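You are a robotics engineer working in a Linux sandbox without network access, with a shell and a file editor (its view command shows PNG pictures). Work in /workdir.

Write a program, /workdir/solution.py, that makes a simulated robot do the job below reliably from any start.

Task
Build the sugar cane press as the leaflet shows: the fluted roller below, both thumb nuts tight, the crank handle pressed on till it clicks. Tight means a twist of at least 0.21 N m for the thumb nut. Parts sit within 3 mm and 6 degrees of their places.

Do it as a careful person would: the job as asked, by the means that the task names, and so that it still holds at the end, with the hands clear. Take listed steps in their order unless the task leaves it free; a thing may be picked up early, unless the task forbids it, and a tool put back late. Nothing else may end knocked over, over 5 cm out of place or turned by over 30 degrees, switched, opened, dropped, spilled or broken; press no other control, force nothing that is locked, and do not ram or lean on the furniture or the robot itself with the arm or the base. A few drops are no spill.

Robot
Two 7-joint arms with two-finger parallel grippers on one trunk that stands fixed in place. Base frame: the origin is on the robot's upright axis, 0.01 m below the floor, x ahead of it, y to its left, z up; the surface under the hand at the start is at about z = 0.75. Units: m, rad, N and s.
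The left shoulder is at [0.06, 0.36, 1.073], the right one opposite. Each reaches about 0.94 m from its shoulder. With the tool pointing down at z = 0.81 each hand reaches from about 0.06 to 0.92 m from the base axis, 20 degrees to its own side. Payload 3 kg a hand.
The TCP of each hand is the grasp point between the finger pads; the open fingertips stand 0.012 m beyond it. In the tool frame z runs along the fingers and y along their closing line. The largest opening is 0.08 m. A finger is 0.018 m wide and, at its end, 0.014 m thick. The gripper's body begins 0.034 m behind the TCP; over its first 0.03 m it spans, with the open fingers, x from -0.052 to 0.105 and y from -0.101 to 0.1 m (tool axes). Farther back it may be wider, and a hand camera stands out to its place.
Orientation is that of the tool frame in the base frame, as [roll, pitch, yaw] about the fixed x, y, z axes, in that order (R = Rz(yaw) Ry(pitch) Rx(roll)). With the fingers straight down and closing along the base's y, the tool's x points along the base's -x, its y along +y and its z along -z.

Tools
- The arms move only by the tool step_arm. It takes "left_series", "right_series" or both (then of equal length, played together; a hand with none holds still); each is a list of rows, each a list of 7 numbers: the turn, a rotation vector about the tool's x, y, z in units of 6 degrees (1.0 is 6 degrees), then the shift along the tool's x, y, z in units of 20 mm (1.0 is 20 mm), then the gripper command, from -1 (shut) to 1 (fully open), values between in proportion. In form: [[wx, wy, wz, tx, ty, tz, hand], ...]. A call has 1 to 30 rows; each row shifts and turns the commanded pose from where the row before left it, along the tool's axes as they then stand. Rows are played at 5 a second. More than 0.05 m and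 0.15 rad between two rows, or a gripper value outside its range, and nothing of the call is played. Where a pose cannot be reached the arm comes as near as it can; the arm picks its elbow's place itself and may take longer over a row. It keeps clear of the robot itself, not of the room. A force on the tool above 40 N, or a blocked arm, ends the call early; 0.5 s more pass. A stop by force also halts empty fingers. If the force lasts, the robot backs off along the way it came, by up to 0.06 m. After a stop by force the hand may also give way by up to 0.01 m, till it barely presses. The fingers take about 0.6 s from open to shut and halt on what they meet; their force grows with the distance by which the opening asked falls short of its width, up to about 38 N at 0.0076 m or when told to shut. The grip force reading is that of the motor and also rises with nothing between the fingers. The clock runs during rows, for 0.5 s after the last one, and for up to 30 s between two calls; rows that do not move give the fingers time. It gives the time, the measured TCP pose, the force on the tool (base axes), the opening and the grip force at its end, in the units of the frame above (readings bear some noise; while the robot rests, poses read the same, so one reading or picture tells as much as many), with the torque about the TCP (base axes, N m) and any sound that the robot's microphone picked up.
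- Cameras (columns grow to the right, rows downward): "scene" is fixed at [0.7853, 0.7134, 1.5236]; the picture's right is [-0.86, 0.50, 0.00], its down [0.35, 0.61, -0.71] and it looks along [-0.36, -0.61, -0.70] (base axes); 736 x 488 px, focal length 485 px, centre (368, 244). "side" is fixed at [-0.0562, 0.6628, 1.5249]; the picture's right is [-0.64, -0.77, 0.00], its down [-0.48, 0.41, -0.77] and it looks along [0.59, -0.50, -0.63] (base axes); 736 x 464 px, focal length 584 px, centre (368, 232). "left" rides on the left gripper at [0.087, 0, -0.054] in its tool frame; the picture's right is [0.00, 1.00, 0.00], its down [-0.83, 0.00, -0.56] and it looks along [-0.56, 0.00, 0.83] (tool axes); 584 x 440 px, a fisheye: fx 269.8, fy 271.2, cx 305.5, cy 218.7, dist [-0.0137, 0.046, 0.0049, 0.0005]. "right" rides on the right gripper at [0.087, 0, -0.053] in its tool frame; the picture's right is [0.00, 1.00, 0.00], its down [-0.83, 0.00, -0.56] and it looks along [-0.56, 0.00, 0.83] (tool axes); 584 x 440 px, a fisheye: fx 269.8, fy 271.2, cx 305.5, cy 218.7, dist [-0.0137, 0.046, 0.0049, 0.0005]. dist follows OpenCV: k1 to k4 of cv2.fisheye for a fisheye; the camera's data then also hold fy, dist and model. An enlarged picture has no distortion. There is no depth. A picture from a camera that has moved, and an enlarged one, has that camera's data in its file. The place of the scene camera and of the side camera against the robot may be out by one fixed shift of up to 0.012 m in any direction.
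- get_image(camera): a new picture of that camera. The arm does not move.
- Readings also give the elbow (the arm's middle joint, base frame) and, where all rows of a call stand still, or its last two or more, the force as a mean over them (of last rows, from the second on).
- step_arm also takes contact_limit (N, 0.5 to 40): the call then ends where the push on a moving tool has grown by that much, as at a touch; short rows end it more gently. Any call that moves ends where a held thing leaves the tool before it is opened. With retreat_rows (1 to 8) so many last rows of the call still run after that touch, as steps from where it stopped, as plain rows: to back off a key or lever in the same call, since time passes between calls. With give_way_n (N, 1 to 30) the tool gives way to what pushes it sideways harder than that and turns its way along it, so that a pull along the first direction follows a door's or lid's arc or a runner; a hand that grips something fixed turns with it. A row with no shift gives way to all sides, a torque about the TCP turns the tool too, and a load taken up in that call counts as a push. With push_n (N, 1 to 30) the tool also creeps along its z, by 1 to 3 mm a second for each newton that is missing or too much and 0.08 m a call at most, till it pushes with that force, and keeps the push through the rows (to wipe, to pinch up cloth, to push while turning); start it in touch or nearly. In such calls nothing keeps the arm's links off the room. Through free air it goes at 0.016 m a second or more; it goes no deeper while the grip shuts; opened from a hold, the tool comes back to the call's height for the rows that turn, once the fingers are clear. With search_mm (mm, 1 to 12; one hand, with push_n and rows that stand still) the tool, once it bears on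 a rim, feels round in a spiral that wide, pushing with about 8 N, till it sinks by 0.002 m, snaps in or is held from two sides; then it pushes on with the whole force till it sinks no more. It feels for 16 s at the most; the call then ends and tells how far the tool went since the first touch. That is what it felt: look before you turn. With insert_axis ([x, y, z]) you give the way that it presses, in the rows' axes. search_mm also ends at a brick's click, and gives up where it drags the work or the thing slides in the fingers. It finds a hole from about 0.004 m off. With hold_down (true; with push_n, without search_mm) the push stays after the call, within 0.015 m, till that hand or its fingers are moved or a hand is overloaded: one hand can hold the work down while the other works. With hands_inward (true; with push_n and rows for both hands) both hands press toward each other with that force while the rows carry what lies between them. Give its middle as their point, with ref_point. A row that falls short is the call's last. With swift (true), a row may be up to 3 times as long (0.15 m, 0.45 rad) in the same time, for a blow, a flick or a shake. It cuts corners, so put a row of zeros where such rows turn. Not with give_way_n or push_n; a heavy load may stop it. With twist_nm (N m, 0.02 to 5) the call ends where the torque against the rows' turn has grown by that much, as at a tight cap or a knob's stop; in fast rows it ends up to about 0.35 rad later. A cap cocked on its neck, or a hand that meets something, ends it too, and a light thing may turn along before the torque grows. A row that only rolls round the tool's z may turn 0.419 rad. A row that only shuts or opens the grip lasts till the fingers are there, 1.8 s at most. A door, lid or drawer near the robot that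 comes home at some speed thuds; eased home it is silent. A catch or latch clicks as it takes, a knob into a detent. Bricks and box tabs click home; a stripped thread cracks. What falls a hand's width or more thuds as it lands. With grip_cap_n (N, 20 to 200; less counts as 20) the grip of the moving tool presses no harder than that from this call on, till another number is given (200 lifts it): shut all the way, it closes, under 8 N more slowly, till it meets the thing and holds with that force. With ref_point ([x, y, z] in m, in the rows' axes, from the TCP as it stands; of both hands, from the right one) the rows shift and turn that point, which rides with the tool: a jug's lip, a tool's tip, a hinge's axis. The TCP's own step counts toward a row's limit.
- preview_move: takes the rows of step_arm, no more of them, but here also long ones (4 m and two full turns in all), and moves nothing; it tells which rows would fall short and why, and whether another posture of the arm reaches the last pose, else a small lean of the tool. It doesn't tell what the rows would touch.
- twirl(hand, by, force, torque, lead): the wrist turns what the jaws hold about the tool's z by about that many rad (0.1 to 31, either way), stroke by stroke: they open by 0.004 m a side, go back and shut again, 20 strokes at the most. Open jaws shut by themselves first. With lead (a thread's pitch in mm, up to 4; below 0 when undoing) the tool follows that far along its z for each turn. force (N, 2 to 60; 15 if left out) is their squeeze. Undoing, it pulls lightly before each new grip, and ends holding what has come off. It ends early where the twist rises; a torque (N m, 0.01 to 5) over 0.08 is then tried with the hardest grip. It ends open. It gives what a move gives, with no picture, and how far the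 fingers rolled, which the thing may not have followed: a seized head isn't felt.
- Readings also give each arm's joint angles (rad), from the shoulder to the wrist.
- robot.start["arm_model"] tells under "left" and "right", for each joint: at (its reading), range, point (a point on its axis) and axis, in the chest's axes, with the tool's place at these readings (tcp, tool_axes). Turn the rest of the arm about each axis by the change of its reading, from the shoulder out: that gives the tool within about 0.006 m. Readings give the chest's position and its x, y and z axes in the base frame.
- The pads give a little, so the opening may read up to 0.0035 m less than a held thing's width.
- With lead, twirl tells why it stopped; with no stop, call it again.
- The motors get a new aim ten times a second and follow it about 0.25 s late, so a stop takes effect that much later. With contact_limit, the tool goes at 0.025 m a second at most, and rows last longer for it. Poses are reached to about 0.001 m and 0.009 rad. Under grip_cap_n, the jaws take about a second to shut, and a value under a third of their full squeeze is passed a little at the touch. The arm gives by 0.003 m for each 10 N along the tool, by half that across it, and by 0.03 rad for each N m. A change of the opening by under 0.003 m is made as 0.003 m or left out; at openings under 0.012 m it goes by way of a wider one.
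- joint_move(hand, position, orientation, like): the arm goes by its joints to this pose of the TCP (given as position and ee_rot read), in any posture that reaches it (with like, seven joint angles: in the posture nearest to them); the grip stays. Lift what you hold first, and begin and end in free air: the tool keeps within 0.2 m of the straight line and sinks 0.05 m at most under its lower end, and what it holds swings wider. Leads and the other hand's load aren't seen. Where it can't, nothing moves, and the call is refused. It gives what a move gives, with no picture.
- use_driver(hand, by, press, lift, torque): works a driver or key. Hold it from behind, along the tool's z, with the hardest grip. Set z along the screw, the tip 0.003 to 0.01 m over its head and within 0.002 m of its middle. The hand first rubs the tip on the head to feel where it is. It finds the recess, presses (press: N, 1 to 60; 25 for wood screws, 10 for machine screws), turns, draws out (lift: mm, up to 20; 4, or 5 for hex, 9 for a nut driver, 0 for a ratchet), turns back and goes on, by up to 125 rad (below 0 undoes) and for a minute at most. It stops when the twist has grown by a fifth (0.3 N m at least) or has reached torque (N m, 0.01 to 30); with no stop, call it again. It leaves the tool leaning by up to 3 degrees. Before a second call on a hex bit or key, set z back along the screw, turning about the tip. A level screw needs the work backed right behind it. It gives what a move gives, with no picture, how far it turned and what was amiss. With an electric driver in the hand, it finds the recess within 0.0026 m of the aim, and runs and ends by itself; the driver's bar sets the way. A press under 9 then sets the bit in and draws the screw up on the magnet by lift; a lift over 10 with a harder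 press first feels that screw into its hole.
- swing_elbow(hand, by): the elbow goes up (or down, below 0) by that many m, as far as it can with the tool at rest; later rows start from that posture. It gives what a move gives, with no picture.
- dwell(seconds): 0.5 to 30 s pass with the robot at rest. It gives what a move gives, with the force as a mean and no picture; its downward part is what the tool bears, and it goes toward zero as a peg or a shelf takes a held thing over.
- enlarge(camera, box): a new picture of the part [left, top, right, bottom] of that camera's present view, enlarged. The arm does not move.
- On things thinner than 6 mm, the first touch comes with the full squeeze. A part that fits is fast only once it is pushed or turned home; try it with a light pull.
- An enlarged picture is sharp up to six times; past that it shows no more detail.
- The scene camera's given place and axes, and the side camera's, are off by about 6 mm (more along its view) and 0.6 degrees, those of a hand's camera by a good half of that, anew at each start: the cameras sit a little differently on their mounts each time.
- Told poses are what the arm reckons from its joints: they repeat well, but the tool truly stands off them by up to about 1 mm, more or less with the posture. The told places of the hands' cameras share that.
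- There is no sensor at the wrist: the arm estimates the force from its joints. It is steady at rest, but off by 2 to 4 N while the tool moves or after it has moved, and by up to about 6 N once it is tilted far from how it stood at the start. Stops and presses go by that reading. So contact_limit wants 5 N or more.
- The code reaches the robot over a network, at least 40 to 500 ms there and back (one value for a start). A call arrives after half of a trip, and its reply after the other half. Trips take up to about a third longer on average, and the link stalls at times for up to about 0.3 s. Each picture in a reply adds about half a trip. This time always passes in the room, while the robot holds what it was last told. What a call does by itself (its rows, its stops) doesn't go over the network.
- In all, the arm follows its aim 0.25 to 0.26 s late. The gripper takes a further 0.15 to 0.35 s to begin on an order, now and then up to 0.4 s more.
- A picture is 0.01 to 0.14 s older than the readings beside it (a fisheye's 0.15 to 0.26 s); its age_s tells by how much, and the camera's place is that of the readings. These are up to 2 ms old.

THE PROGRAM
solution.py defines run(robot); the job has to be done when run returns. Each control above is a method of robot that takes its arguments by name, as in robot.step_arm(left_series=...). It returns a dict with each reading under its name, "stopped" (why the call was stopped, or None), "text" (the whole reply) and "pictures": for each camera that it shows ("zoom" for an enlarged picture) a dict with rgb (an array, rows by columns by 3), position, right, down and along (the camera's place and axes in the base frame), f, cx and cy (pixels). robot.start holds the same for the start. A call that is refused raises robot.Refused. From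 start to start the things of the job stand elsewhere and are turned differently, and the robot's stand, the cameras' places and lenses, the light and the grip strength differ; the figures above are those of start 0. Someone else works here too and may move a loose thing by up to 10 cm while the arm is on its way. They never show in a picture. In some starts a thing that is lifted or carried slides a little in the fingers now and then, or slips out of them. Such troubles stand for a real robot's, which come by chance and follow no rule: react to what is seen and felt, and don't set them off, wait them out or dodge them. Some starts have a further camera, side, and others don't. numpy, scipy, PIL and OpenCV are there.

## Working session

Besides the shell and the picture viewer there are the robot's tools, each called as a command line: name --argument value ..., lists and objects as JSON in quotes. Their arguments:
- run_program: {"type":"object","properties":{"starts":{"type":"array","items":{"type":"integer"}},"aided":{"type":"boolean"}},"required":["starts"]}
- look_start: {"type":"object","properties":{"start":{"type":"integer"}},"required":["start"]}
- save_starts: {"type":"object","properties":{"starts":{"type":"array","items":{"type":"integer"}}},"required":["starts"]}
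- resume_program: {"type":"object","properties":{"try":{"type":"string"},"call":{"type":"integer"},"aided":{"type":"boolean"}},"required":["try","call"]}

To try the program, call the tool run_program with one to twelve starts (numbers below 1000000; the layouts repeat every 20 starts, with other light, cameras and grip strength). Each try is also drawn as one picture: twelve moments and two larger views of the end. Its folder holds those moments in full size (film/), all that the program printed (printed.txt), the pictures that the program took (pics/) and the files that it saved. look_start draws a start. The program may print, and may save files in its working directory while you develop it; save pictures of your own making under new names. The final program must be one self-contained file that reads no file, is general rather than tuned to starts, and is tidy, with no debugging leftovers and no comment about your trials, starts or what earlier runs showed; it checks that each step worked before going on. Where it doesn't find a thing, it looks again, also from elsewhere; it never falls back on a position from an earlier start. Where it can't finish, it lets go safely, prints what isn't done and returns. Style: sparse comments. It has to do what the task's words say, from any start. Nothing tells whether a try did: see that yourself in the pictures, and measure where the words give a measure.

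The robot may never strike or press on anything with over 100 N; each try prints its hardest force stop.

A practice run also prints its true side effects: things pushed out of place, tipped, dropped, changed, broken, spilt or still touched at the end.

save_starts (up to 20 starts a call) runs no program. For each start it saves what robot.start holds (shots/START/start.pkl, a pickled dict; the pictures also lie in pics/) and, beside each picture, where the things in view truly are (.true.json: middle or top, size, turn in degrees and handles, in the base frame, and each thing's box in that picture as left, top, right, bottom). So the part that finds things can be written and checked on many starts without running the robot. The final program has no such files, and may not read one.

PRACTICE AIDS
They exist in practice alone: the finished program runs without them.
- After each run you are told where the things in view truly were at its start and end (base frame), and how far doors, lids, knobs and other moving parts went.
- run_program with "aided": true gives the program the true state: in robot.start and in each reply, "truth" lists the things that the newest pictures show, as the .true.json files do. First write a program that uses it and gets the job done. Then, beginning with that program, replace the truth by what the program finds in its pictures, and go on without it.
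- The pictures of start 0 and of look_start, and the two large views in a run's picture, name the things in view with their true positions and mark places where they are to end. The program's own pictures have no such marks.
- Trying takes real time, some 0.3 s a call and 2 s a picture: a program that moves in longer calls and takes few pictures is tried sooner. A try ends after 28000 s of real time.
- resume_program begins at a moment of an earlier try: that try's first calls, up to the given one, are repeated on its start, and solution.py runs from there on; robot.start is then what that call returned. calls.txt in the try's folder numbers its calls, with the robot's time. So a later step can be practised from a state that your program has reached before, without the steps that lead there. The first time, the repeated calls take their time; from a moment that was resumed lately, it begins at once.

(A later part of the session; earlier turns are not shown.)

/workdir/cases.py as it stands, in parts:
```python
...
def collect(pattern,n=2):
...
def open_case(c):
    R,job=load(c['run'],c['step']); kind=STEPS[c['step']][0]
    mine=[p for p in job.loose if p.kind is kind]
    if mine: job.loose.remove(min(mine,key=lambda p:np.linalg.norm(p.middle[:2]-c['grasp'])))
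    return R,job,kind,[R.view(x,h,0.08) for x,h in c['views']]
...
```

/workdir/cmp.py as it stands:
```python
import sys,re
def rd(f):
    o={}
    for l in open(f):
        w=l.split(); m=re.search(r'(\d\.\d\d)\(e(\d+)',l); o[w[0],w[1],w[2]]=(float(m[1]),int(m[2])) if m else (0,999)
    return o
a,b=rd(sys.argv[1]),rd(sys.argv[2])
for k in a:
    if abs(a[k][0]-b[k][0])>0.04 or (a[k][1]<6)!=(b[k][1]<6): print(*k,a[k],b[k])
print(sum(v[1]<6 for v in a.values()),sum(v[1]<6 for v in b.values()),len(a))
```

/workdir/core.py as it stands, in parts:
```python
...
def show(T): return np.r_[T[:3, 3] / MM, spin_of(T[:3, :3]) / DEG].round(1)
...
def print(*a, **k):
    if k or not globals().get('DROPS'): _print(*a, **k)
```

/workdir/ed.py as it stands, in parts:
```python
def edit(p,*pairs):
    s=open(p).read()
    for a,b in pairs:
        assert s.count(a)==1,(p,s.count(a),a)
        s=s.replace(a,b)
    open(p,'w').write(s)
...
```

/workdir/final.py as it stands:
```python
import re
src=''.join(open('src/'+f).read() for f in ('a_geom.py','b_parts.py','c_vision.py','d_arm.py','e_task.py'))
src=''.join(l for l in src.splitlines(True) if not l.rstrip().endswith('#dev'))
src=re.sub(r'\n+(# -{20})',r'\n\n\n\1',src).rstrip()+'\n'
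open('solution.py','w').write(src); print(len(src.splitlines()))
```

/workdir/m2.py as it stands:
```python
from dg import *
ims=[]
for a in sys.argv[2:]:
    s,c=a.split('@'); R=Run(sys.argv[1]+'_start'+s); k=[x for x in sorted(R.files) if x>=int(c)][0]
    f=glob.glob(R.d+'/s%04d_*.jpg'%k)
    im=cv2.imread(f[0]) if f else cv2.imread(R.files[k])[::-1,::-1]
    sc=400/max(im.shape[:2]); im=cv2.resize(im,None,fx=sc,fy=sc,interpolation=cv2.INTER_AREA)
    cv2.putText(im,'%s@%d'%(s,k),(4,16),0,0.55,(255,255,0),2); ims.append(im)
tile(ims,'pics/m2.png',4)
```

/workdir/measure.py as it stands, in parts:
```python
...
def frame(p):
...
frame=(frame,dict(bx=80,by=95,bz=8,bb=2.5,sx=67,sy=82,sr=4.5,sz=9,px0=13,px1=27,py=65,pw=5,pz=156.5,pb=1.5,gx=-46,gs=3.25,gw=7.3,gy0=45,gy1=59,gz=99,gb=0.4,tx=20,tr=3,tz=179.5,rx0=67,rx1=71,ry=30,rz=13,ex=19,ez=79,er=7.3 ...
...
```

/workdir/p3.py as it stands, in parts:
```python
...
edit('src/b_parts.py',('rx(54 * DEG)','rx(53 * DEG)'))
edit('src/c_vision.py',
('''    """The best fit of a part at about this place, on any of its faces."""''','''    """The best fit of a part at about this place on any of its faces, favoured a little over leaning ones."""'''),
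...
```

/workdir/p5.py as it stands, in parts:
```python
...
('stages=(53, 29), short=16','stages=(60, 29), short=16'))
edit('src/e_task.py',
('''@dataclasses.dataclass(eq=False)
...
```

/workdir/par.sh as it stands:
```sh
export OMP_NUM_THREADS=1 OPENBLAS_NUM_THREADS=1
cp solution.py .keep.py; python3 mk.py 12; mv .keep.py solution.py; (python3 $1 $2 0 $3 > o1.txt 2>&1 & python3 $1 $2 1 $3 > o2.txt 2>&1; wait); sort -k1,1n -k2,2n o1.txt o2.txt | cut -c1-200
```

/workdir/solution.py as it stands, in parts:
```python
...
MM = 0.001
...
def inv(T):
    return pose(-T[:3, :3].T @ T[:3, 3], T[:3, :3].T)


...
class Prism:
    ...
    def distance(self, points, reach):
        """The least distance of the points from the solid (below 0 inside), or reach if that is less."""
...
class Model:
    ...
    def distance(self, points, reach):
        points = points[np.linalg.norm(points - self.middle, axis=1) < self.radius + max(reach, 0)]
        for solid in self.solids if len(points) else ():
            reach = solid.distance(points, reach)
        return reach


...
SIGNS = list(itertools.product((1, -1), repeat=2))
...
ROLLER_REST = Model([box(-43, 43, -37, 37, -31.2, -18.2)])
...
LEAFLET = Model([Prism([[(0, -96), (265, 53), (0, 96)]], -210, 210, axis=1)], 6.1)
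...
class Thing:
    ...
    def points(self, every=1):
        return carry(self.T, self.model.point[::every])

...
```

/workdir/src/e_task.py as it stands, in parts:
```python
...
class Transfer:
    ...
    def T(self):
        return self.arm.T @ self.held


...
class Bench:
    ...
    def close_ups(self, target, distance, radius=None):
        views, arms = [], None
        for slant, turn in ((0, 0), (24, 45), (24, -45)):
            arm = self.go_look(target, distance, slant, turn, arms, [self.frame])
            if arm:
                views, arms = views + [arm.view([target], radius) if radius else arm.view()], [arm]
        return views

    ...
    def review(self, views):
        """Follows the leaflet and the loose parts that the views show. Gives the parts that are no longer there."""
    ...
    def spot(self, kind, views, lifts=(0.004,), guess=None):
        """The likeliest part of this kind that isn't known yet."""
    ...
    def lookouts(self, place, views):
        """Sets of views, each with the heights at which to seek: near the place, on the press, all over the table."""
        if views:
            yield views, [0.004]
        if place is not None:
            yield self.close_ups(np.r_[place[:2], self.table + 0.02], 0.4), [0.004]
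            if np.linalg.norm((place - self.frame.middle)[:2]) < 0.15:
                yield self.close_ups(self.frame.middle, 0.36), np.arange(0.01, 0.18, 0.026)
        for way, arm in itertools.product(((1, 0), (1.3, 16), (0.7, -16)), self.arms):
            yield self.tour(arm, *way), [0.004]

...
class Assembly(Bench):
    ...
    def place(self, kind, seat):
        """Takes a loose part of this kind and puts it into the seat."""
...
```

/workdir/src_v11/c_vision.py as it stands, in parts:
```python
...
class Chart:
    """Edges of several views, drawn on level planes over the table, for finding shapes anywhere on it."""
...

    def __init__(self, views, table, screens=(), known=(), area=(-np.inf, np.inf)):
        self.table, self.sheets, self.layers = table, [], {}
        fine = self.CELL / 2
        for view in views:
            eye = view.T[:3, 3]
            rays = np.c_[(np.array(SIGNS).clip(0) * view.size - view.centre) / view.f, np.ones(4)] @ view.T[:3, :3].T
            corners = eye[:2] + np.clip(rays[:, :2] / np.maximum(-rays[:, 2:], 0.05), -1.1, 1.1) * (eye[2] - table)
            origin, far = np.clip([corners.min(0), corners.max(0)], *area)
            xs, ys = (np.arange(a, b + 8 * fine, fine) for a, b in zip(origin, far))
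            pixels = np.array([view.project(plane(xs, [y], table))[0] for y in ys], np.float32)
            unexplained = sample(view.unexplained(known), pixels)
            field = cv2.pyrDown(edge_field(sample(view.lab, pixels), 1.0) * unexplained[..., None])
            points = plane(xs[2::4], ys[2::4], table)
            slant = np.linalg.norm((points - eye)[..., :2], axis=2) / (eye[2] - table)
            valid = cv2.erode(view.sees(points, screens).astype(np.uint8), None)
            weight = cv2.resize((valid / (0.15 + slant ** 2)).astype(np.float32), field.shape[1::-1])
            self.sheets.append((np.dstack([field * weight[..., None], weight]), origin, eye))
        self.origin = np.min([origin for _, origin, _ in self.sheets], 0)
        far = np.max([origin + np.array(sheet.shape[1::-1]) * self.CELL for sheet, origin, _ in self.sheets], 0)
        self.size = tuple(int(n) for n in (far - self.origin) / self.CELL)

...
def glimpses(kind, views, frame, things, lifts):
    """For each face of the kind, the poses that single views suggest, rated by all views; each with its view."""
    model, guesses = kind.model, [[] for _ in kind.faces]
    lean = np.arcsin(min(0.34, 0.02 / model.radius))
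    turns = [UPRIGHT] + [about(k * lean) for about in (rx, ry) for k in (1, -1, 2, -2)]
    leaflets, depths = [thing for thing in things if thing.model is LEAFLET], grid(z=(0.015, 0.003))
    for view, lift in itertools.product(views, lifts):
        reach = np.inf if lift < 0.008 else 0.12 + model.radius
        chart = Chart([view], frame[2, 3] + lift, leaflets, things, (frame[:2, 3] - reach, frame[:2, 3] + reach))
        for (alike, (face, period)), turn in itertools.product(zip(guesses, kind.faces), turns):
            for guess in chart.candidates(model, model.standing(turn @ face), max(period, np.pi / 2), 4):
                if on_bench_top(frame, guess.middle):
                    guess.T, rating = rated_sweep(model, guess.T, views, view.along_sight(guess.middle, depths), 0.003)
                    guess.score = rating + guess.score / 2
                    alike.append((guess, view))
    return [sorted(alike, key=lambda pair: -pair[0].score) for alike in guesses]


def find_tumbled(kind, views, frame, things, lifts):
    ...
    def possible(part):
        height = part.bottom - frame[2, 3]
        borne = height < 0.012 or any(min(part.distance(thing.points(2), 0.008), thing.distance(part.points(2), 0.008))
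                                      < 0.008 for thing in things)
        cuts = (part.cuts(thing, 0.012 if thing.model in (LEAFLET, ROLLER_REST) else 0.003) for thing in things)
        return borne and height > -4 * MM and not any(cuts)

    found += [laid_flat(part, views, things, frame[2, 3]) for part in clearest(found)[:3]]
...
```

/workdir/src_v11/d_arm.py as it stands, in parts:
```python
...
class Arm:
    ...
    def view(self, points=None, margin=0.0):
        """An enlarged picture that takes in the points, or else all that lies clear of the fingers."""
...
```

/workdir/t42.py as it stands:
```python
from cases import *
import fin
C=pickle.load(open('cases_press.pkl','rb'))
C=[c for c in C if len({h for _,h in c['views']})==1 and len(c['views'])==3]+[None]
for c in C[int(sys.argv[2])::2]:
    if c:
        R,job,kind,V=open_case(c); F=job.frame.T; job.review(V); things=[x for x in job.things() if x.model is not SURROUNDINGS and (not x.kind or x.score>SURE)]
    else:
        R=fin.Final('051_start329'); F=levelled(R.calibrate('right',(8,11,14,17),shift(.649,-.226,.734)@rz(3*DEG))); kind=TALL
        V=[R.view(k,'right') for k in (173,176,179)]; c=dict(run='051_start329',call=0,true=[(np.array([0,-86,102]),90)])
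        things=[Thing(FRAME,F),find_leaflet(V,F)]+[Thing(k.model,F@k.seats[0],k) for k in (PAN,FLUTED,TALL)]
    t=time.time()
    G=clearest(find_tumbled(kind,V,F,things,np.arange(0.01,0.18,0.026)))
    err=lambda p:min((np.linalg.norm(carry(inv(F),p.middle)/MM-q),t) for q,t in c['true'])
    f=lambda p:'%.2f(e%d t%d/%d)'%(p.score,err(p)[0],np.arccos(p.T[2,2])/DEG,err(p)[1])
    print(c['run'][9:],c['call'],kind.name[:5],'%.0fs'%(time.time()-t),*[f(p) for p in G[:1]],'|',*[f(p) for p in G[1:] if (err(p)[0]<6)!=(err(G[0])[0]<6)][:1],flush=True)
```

```bash
cd /workdir && cat ed.py && cat > e1.py <<'EOF'
from ed import *
edit('src/c_vision.py', """        reach = np.inf if lift < 0.008 else 0.12 + model.radius
        chart = Chart([view], frame[2, 3] + lift, leaflets, things, (frame[:2, 3] - reach, frame[:2, 3] + reach))
""", """        height, reach = frame[2, 3] + lift, np.inf if lift < 0.008 else 0.13 + model.radius
        middle = view.T[:2, 3] + view.T[:2, 2] * (height - view.T[2, 3]) / view.T[2, 2]
        chart = Chart([view], height, leaflets, things, (middle - reach, middle + reach))
""")
edit('src/e_task.py', """            yield self.close_ups(np.r_[place[:2], self.table + 0.02], 0.4), [0.004]
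            if np.linalg.norm((place - self.frame.middle)[:2]) < 0.15:
                yield self.close_ups(self.frame.middle, 0.36), np.arange(0.01, 0.18, 0.026)
""", """            views = self.close_ups(np.r_[place[:2], self.table + 0.02], 0.4)
            yield views, [0.004]
            if np.linalg.norm((place - self.frame.middle)[:2]) < 0.15:
                yield self.close_ups(self.frame.middle, 0.36), np.arange(0.01, 0.18, 0.026)
            yield views, [0.03, 0.056]
""")
EOF
PYTHONPATH=. python3 e1.py; cat src/d_arm.py; cat dg.py
```

```text
def edit(p,*pairs):
    s=open(p).read()
    for a,b in pairs:
        assert s.count(a)==1,(p,s.count(a),a)
        s=s.replace(a,b)
    open(p,'w').write(s)
def block(p,start,end,new):
    s=open(p).read(); assert s.count(start)==1,(s.count(start),start)
    i=s.index(start); j=s.index(end,i+len(start)) if end else len(s)
    open(p,'w').write(s[:i]+new+s[j:])
# ---------------------------------------------------------------- an arm

class Setback(Exception):
    """A step that didn't work and may be tried again; lost is a part that isn't where it was thought to be."""

    def __init__(self, message, lost=None):
        super().__init__(message)
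        self.lost = lost


class Arm:
    def __init__(self, robot, name, state):
        self.robot, self.name, self.state = robot, name, state
        self.sign = 1 if name == "right" else -1
        self.opening = 0.08
        self.mount, self.frame = np.zeros(6), None
        self.lens = robot.start["pictures"][name]
        axes = np.c_[self.lens["right"], self.lens["down"], self.lens["along"]]
        self.camera = inv(self.T) @ pose(self.lens["position"], axes)
        model = robot.start["arm_model"][name]
        chest = pose(robot.start["chest position"], np.array(robot.start["chest axes"]).T)
        self.rest, self.limits = np.array(model["at"]), np.array(model["range"]).T
        self.pivots, self.axes = carry(chest, model["point"]), unit(np.array(model["axis"]) @ chest[:3, :3].T)
        self.rest_tool = chest @ pose(model["tcp"], np.array(model["tool_axes"]).T)

    def read(self, key):
        return np.array(self.state[f"{self.name}_{key}"], float)

    @property
    def T(self):
        return pose(self.read("position"), Rotation.from_euler("xyz", self.read("ee_rot")).as_matrix())

    @property
    def width(self):
        return float(self.read("width"))

    @property
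    def force(self):
        return self.read("mean force" if f"{self.name}_mean force" in self.state else "wrist_force")

    def call(self, control, **arguments):
        try:
            reply = getattr(self.robot, control)(**arguments)
        except self.robot.Refused as refusal:
            raise Setback(f"{control} was refused: {refusal}") from None
        if f"{self.name}_position" in reply:
            self.state.clear()
            self.state.update(reply)
        return reply

    def azimuth(self, point):
        return np.arctan2(point[1] - self.pivots[0, 1], point[0] - self.pivots[0, 0])

    def split(self, T):
        """A tool pose as place, lean from straight down, and yaw counted within the wrist's range."""
        axis = np.cross([0, 0, -1], T[:3, 2])
        lean = unit(axis) * np.arctan2(np.linalg.norm(axis), -T[2, 2])
        middle = self.azimuth(T[:3, 3]) - self.sign * self.limits[:, 6].mean()
        yaw = heading(spin(-lean) @ T[:3, :3] @ DOWN[:3, :3])
        return np.r_[T[:3, 3], lean, middle + (yaw - middle + np.pi) % (2 * np.pi) - np.pi]

    @staticmethod
    def join(x):
        return pose(x[:3], spin(x[3:6])) @ rz(x[6]) @ DOWN

    def chain(self, angles):
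        turn, place = np.tile(np.eye(3), (len(angles), 1, 1)), np.zeros((len(angles), 3))
        pivots, axes = [], []
        for pivot, axis, change in zip(self.pivots, self.axes, (angles - self.rest).T):
            pivots.append(turn @ pivot + place)
            axes.append(turn @ axis)
            turn = turn @ spin(change[:, None] * axis)
            place = pivots[-1] - turn @ pivot
        tcp = turn @ self.rest_tool[:3, 3] + place
        return np.stack(pivots, 1), np.stack(axes, 1), tcp, turn @ self.rest_tool[:3, :3]

    def postures(self, poses):
        """For each tool pose: joint angles, their strain (infinite out of reach) and points along the forearm."""
        poses = np.array(poses)
        angles = np.tile([0, 0.3, 0, 1.9, 0, 1.0, 0], (len(poses), 1))
        angles[:, 0] = [self.sign * self.azimuth(T[:3, 3]) for T in poses]
        angles[:, 6] = angles[:, 0] - [self.sign * self.split(T)[6] for T in poses]
        low, high = self.limits[0] + [0.1, 0.1, 0.1, 0.44, 0.1, 0.1, 0.1], self.limits[1] - 0.06
        ease = np.array([1, 1, 0.3, 1, 1, 1, 1])
        for _ in range(40):
            pivots, axes, tcp, turn = self.chain(angles)
            error = np.c_[poses[:, :3, 3] - tcp, 0.3 * spin_of(poses[:, :3, :3] @ turn.transpose(0, 2, 1))]
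            J = np.concatenate([np.cross(axes, tcp[:, None] - pivots), 0.3 * axes], 2) * ease[:, None]
            step = (J @ np.linalg.solve(J.transpose(0, 2, 1) @ J + 2e-4 * np.eye(6), error[..., None]))[..., 0] * ease
            angles = np.clip(angles + step / np.maximum(1, np.abs(step).max(1, keepdims=True) / 0.3), low, high)
        room = np.minimum(angles - low, high - angles)
        strain = (np.maximum(0, 1 - room / 0.3) ** 2).sum(1) + 3 * np.maximum(0, 0.5 - angles[:, 5])
        strain[np.linalg.norm(error, axis=1) > 0.002] = np.inf
        forearm = np.stack([unit(pivots[:, 3] - pivots[:, 5]), self.sign * axes[:, 5]], 1)
        return angles, strain, pivots[:, 5:6] + FOREARM @ forearm

    def course(self, goals, stride, turn, start=None, eased=True):
        """Poses, one to a row, along straight legs through the goals."""
        corners = np.array([self.split(T) for T in [self.T if start is None else start, *goals]])
        poses = []
        for a, b in zip(corners, corners[1:]):
            leg = b - a
            if abs(leg[6]) > 2 * np.pi - 0.4:
                leg[6] -= 2 * np.pi * np.sign(leg[6])
            length = max(np.linalg.norm(leg[:3]) / stride, (np.linalg.norm(leg[3:6]) + abs(leg[6])) / turn, 1e-6)
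            pace = np.ones(int(np.ceil(length)))
            if eased and stride * length > 0.012:
                pace = np.r_[0.35, pace, 0.35]
            poses += [self.join(a + t * leg) for t in np.cumsum(pace) / pace.sum()]
        return poses

    def rows(self, poses):
        steps = [inv(A) @ B for A, B in zip([self.T, *poses], poses)]
        hand = float(np.clip(self.opening / 0.04 - 1, -1, 1))
        return [[*map(float, spin_of(S[:3, :3]) / (6 * DEG)), *map(float, S[:3, 3] / 0.02), hand] for S in steps]

    def reaches(self, goals):
        rows = self.rows(self.course(goals, 0.3, 1.3, eased=False))
        try:
            return "fall short" not in self.call("preview_move", **{self.name + "_series": rows[:30]})["text"]
        except Setback:
            return False

    def play(self, poses, pause=0, **options):
        rows = self.rows(poses + poses[-1:] * pause)
        for k in range(0, len(rows), 30):
            reply = self.call("step_arm", **{self.name + "_series": rows[k:k + 30]}, **options)
            if reply["stopped"]:
                break
        return reply

    def move(self, *goals, stride=0.04, eased=True):
        stopped = self.play(self.course(goals, stride, 0.14, eased=eased), pause=1)["stopped"]
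        distance, angle = apart(self.T, goals[-1])
        if stopped or distance > 0.008 or angle > 0.04:
            note("  missed", offset(goals[-1], self.T) * UNITS, self.force, self.read("joint angles"), self.state.get("text", "")[:400].replace("\n", " | "))  #dev
            raise Setback(f"the {self.name} hand didn't arrive ({stopped or 'out of reach'})")

    def rise(self, height):
        if self.T[2, 3] < height - MM:
            self.move(shift(z=height - self.T[2, 3]) @ self.T)

    def swing(self, goal):
        """Goes to the goal through free air, into the arm's usual posture."""
        try:
            self.call("joint_move", hand=self.name, position=goal[:3, 3].tolist(),
                      orientation=Rotation.from_matrix(goal[:3, :3]).as_euler("xyz").tolist(),
                      like=self.postures([goal])[0][0].tolist())
        except Setback:
            self.move(goal)

    def feel(self, goal, limit):
        """Goes slowly toward the goal. Tells whether a touch stopped it."""
        return bool(self.play(self.course([goal], 0.004, 0.03, eased=False), contact_limit=limit)["stopped"])

    def grip(self, opening, **options):
        self.opening = opening
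        self.play([self.T], pause=2, **options)

    def settle(self, goal, marks, tolerance, axis=(0, 0, 1)):
        """Brings the marks (tool axes) to where the goal has them, across the axis; a wiggle frees stuck joints."""
        if np.greater(apart(self.T, goal), (0.012, 0.07)).any():
            self.feel(goal, 9)
        for k in range(24):
            miss = carry(goal, marks) - carry(self.T, marks)
            along = miss @ axis
            across = np.linalg.norm(miss - np.outer(along, axis), axis=1).max()
            if across < tolerance * (1 + k / 16) and abs(along.mean()) < MM:
                if k > 5: note("  settle tries", k, round(across / MM, 2))  #dev
                return
            step = offset(self.T, goal) / min(k + 1, 3)
            aside = np.cross(axis, [np.cos(2.4 * k), np.sin(2.4 * k), np.sin(2.4 * k)])
            wiggle = np.r_[3 * MM * (axis + aside), 0, 0, 0.02 * (-1) ** k]
            if self.play([nudged(self.T, step + t * wiggle) for t in (1, 0.6, 0.25, 0)])["stopped"]:
                raise Setback("the hand was stopped while lining up")

    def aim(self, target, distance, yaw, slant, off_axis=15 * DEG):
        """The tool pose whose camera sees the target from this distance and slant, clear of the fingers."""
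        pitch = np.arctan2(-self.camera[0, 2], self.camera[2, 2]) - slant - off_axis
        turn = (rz(yaw) @ ry(pitch) @ DOWN)[:3, :3]
        eye = target - distance * carry(rz(yaw), [np.sin(slant), 0, -np.cos(slant)])
        return pose(eye - turn @ self.camera[:3, 3], turn)

    def view(self, points=None, margin=0.0):
        """An enlarged picture that takes in the points, or else all that lies clear of the fingers."""
        low, high = np.array([-0.62, -0.95]), np.array([0.62, 0.29])
        if points is not None:
            local = carry(inv(self.T @ self.camera @ pose(self.mount[:3], spin(self.mount[3:]))), points)
            depth = np.maximum(local[:, 2:], 0.03)
            low = np.clip(((local[:, :2] - margin) / depth).min(0), -1.0, 0.7)
            high = np.clip(((local[:, :2] + margin) / depth).max(0), low + 0.1, 1.0)
            spare = np.maximum(0.36 - (high - low), 0) / 2
            low, high = low - spare, high + spare
        corners = np.array([low, [high[0], low[1]], [low[0], high[1]], high])
        radius = np.linalg.norm(corners, axis=1, keepdims=True)
        if self.lens.get("model") == "fisheye":
            angle = np.arctan(radius)
            radius = angle * (1 + sum(k * angle ** (2 * n + 2) for n, k in enumerate(self.lens["dist"])))
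        u, v = (unit(corners) * radius * self.lens["f"] + [self.lens["cx"], self.lens["cy"]]).T
        height, width = self.lens["rgb"].shape[:2]
        edges = np.clip([max(u[0], u[2]), max(v[0], v[1]), min(u[1], u[3]), min(v[2], v[3])], 0, [width, height] * 2)
        picture = self.call("enlarge", camera=self.name, box=[int(round(e)) for e in edges])["pictures"]["zoom"]
        return View(picture, self.mount, hand_screen(self.T, self.width))


from offv import *
from why import why
names=lambda t:t.kind.name if t.kind else [k for k,m in MODELS.items() if m is t.model][0]
def load(name,step):
    R=Run(name,step); job=R.job
    job.make_way=lambda arm:None
    for a in job.arms: a.reaches=lambda g:True
    return R,job
def listing(job):
    for t in job.things(): print('  ',names(t),show(t.T),round(t.score,2))
def survey_views(R,close=False):
    log=[l.split() for l in open(R.d+'/log.txt')]; out=[]
    for w in log:
        if len(w)>2 and w[1]=='calibrated':
            cs=sorted(R.files)
            out+=[R.view(c,w[2],0.08) for c in ([c for c in cs if c<=int(w[0])][-4:] if close else [c for c in cs if c>int(w[0])][:4])]
    return out
RUNS=[os.path.basename(os.path.dirname(f)) for f in sorted(glob.glob('runs/0*/state00.pkl')) if int(f[5:8])>=17]Traceback (most recent call last):
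  File "/workdir/e1.py", line 2, in <module>
    edit('src/c_vision.py', """        reach = np.inf if lift < 0.008 else 0.12 + model.radius
    ~~~~^^^^^^^^^^^^^^^^^^^^^^^^^^^^^^^^^^^^^^^^^^^^^^^^^^^^^^^^^^^^^^^^^^^^^^^^^^^^^^^^^^^^^^
            chart = Chart([view], frame[2, 3] + lift, leaflets, things, (frame[:2, 3] - reach, frame[:2, 3] + reach))
            ^^^^^^^^^^^^^^^^^^^^^^^^^^^^^^^^^^^^^^^^^^^^^^^^^^^^^^^^^^^^^^^^^^^^^^^^^^^^^^^^^^^^^^^^^^^^^^^^^^^^^^^^^
    ...<2 lines>...
            chart = Chart([view], height, leaflets, things, (middle - reach, middle + reach))
            ^^^^^^^^^^^^^^^^^^^^^^^^^^^^^^^^^^^^^^^^^^^^^^^^^^^^^^^^^^^^^^^^^^^^^^^^^^^^^^^^^
    """)
    ^^^^
  File "/workdir/ed.py", line 3, in edit
    for a,b in pairs:
        ^^^
ValueError: too many values to unpack (expected 2)
```

```bash
cd /workdir && cat > e1.py <<'EOF'
from ed import *
edit('src/c_vision.py', ("""        reach = np.inf if lift < 0.008 else 0.12 + model.radius
        chart = Chart([view], frame[2, 3] + lift, leaflets, things, (frame[:2, 3] - reach, frame[:2, 3] + reach))
""", """        chart = Chart([view], frame[2, 3] + lift, leaflets, things, np.inf if lift < 0.008 else 0.13 + model.radius)
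"""),
("known=(), area=(-np.inf, np.inf)):", "known=(), reach=np.inf):"),
("""            rays = np.c_[(np.array(SIGNS).clip(0) * view.size - view.centre) / view.f, np.ones(4)] @ view.T[:3, :3].T
            corners = eye[:2] + np.clip(rays[:, :2] / np.maximum(-rays[:, 2:], 0.05), -1.1, 1.1) * (eye[2] - table)
            origin, far = np.clip([corners.min(0), corners.max(0)], *area)
""", """            marks = (np.array([(0, 0), *SIGNS]) + 1) / 2 * view.size
            rays = np.c_[(marks - view.centre) / view.f, np.ones(5)] @ view.T[:3, :3].T
            spots = eye[:2] + np.clip(rays[:, :2] / np.maximum(-rays[:, 2:], 0.05), -1.1, 1.1) * (eye[2] - table)
            origin, far = np.clip([spots.min(0), spots.max(0)], spots[0] - reach, spots[0] + reach)
"""))
edit('src/e_task.py', ("""            yield self.close_ups(np.r_[place[:2], self.table + 0.02], 0.4), [0.004]
            if np.linalg.norm((place - self.frame.middle)[:2]) < 0.15:
                yield self.close_ups(self.frame.middle, 0.36), np.arange(0.01, 0.18, 0.026)
""", """            views = self.close_ups(np.r_[place[:2], self.table + 0.02], 0.4)
            yield views, [0.004]
            if np.linalg.norm((place - self.frame.middle)[:2]) < 0.15:
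                yield self.close_ups(self.frame.middle, 0.36), np.arange(0.01, 0.18, 0.026)
            yield views, [0.03, 0.056]
"""))
EOF
PYTHONPATH=. python3 e1.py; grep -n "^SIGNS" src/*.py
cat > t45.py <<'EOF'
from cases import *
C=collect('057_start187',3)
for c in C:
    R,job,kind,V=open_case(c); print(c)
    job.review(V)
    for lifts in ([0.004],[0.03,0.056]):
        t=time.time(); g=job.spot(kind,V,lifts); print(lifts,round(g.score,2),show(inv(job.frame.T)@g.T),time.time()-t)
EOF
cp solution.py .keep.py; python3 mk.py 12; mv .keep.py solution.py; python3 t45.py
```

```text
src/b_parts.py:4:SIGNS = list(itertools.product((1, -1), repeat=2))
{'run': '057_start187', 'step': 0, 'call': 67, 'views': [(71, 'right'), (75, 'right'), (78, 'right')], 'grasp': array([0.33, 0.18]), 'true': [(array([-139,   -1,   67]), 0)]}
[0.004] 0.48 [-120.9   -3.2   27.8  -14.4   -5.4   -3.1] 19.02444362640381
[0.03, 0.056] 0.46 [-123.1    0.7   29.3   -1.3  -21.7   -0.2] 18.836202383041382
```

```bash
cd /workdir && python3 m2.py 057 187@71 187@75 187@78 187@90 187@93 187@96 187@111 187@114
```

```text
(no output)
```

View /workdir/pics/m2.png

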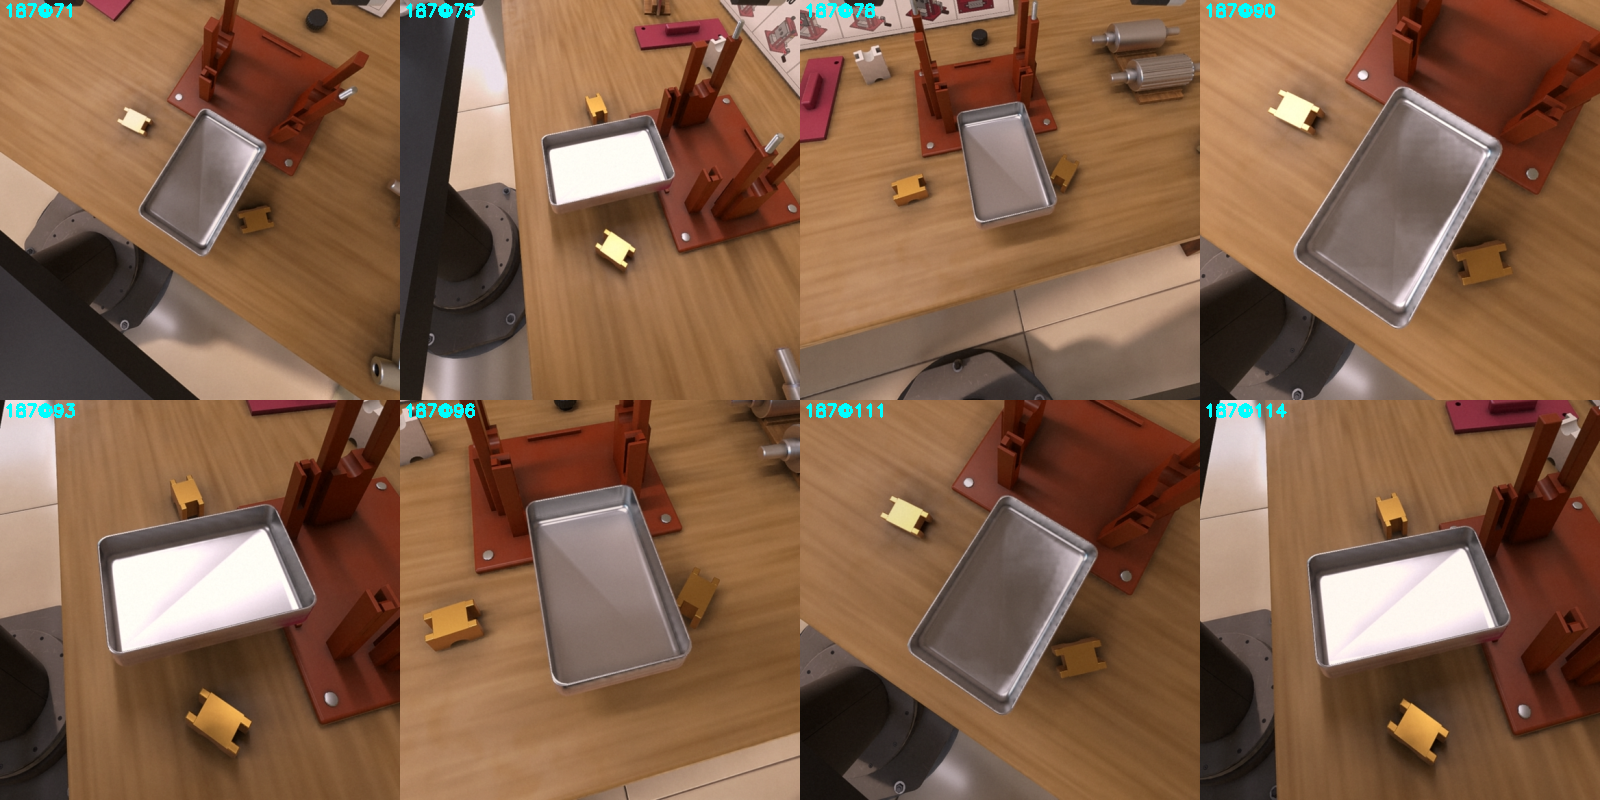

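```bash
cd /workdir && cat > e1.py <<'EOF'
from ed import *
edit('src/c_vision.py', ("""        borne = height < 0.012 or any(min(part.distance(thing.points(2), 0.008), thing.distance(part.points(2), 0.008))
                                      < 0.008 for thing in things)
        cuts = (part.cuts(thing, 0.012 if thing.model in (LEAFLET, ROLLER_REST) else 0.003) for thing in things)
        return borne and height > -4 * MM and not any(cuts)
""", """        gaps = (min(part.distance(thing.points(2), 0.008), thing.distance(part.points(2), 0.008)) for thing in things)
        borne = height < (0.06 if part.score > 0.8 else 0.012) or any(gap < 0.008 for gap in gaps)
        cuts = (part.cuts(thing, 0.012 if thing.model in (LEAFLET, ROLLER_REST) else 0.003) for thing in things)
        return borne and height > -4 * MM and not any(cuts)
"""))
EOF
PYTHONPATH=. python3 e1.py; cp solution.py .keep.py; python3 mk.py 12; mv .keep.py solution.py; python3 t45.py; cp table_new.txt table_v11.txt; (timeout 560 bash par.sh t42.py x; cat press_old.txt)
```

```text
{'run': '057_start187', 'step': 0, 'call': 67, 'views': [(71, 'right'), (75, 'right'), (78, 'right')], 'grasp': array([0.33, 0.18]), 'true': [(array([-139,   -1,   67]), 0)]}
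[0.004] 0.97 [-139.2   -0.2   53.1    0.5   -0.5   -0.4] 16.470919370651245
[0.03, 0.056] 0.98 [-139.2   -0.2   53.2    0.5   -0.4   -0.4] 17.438096284866333
161 390 smoot 43s 0.81(e0 t10/90) | 0.58(e224 t9/90)
163 120 flute 67s 0.83(e1 t14/78) | 0.55(e6 t7/78)
167 886 top b 66s 0.45(e193 t146/80) |
187 66 juice 33s 0.96(e1 t3/3) | 0.44(e11 t0/3)
193 66 juice 39s 0.95(e0 t3/4) | 0.64(e12 t0/4)
216 66 juice 45s 0.91(e5 t11/10) | 0.30(e55 t10/10)
232 415 smoot 41s 0.89(e1 t12/101) | 0.42(e115 t37/101)
241 158 flute 63s 0.92(e1 t45/44) | 0.28(e133 t15/44)
241 362 smoot 44s 0.77(e0 t12/78) |
241 572 short 24s 0.00(e124 t39/0) |
247 90 juice 14s 0.62(e26 t11/0) |
251 486 smoot 42s 0.71(e3 t48/93) | 0.31(e46 t47/93)
251 1070 short 59s 0.33(e72 t58/90) |
253 76 juice 34s 0.92(e3 t9/11) |
253 136 flute 68s 0.80(e3 t11/83) | 0.49(e41 t20/83)
255 69 juice 31s 0.92(e1 t3/3) | 0.58(e8 t11/3)
329 0 tall  49s 0.84(e2 t89/90) | 0.54(e109 t84/90)
161 390 smoot 26s 0.81(e0 t19/90) | 0.58(e224 t25/90)
163 120 flute 51s 0.83(e1 t20/78) | 0.29(e134 t22/78)
167 886 top b 45s 0.36(e154 t0/80) |
187 66 juice 22s 0.96(e1 t3/3) | 0.43(e11 t0/3)
193 66 juice 28s 0.95(e0 t3/4) | 0.63(e12 t0/4)
216 66 juice 26s 0.93(e5 t10/10) | 0.70(e9 t0/10)
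232 415 smoot 28s 0.90(e1 t10/101) | 0.25(e75 t19/101)
241 158 flute 38s 0.92(e1 t45/44) | 0.38(e226 t11/44)
241 362 smoot 26s |
241 572 short 8s 0.00(e140 t39/0) |
247 90 juice 8s 0.56(e45 t35/0) |
251 486 smoot 23s 0.71(e3 t22/93) | 0.32(e107 t44/93)
251 1070 short 39s 0.29(e65 t80/90) |
253 76 juice 24s 0.92(e3 t9/11) | 0.87(e6 t9/11)
253 136 flute 52s 0.80(e2 t11/83) | 0.43(e37 t34/83)
255 69 juice 22s 0.92(e2 t2/3) | 0.49(e10 t0/3)
329 0 tall  35s 0.57(e91 t84/90) |
```

```bash
cd /workdir && cat > e1.py <<'EOF'
from ed import *
edit('src/e_task.py', ("""            views = self.close_ups(np.r_[place[:2], self.table + 0.02], 0.4)
            yield views, [0.004]
""", """            yield self.close_ups(np.r_[place[:2], self.table + 0.02], 0.4), [0.004]
"""), ("""            yield views, [0.03, 0.056]
""", ""))
EOF
PYTHONPATH=. python3 e1.py; timeout 570 bash par.sh t12.py cases30.pkl > table_new.txt; python3 cmp.py table_v11.txt table_new.txt
```

```text
43 43 45
```

```bash
cd /workdir && rm -rf src_v12 && cp -r src src_v12 && python3 final.py && cp solution.py solution_v12.py && python3 -c "import solution" && awk 'length>120' solution.py | wc -l; grep -n "#dev\|note(\|snap(\|DEV\|dump(\|chaos" solution.py; python3 -m pyflakes solution.py 2>&1 | head; grep -n "#" solution.py | head -20
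```

```text
2025
0
python3.13: No module named pyflakes
18:# ---------------------------------------------------------------- poses
93:# ---------------------------------------------------------------- solid models
250:# ---------------------------------------------------------------- the kit (mm)
251:# Press axes: x from the feed plate to the back, y from the crank along the rollers, z up from the table.
458:# ---------------------------------------------------------------- the gripper (mm, tool axes)
482:# Middles of spheres that cover the wrist and forearm: toward the elbow, and along the wrist's axis.
499:# ---------------------------------------------------------------- seeing
945:# ---------------------------------------------------------------- an arm
1148:# ---------------------------------------------------------------- the job
```

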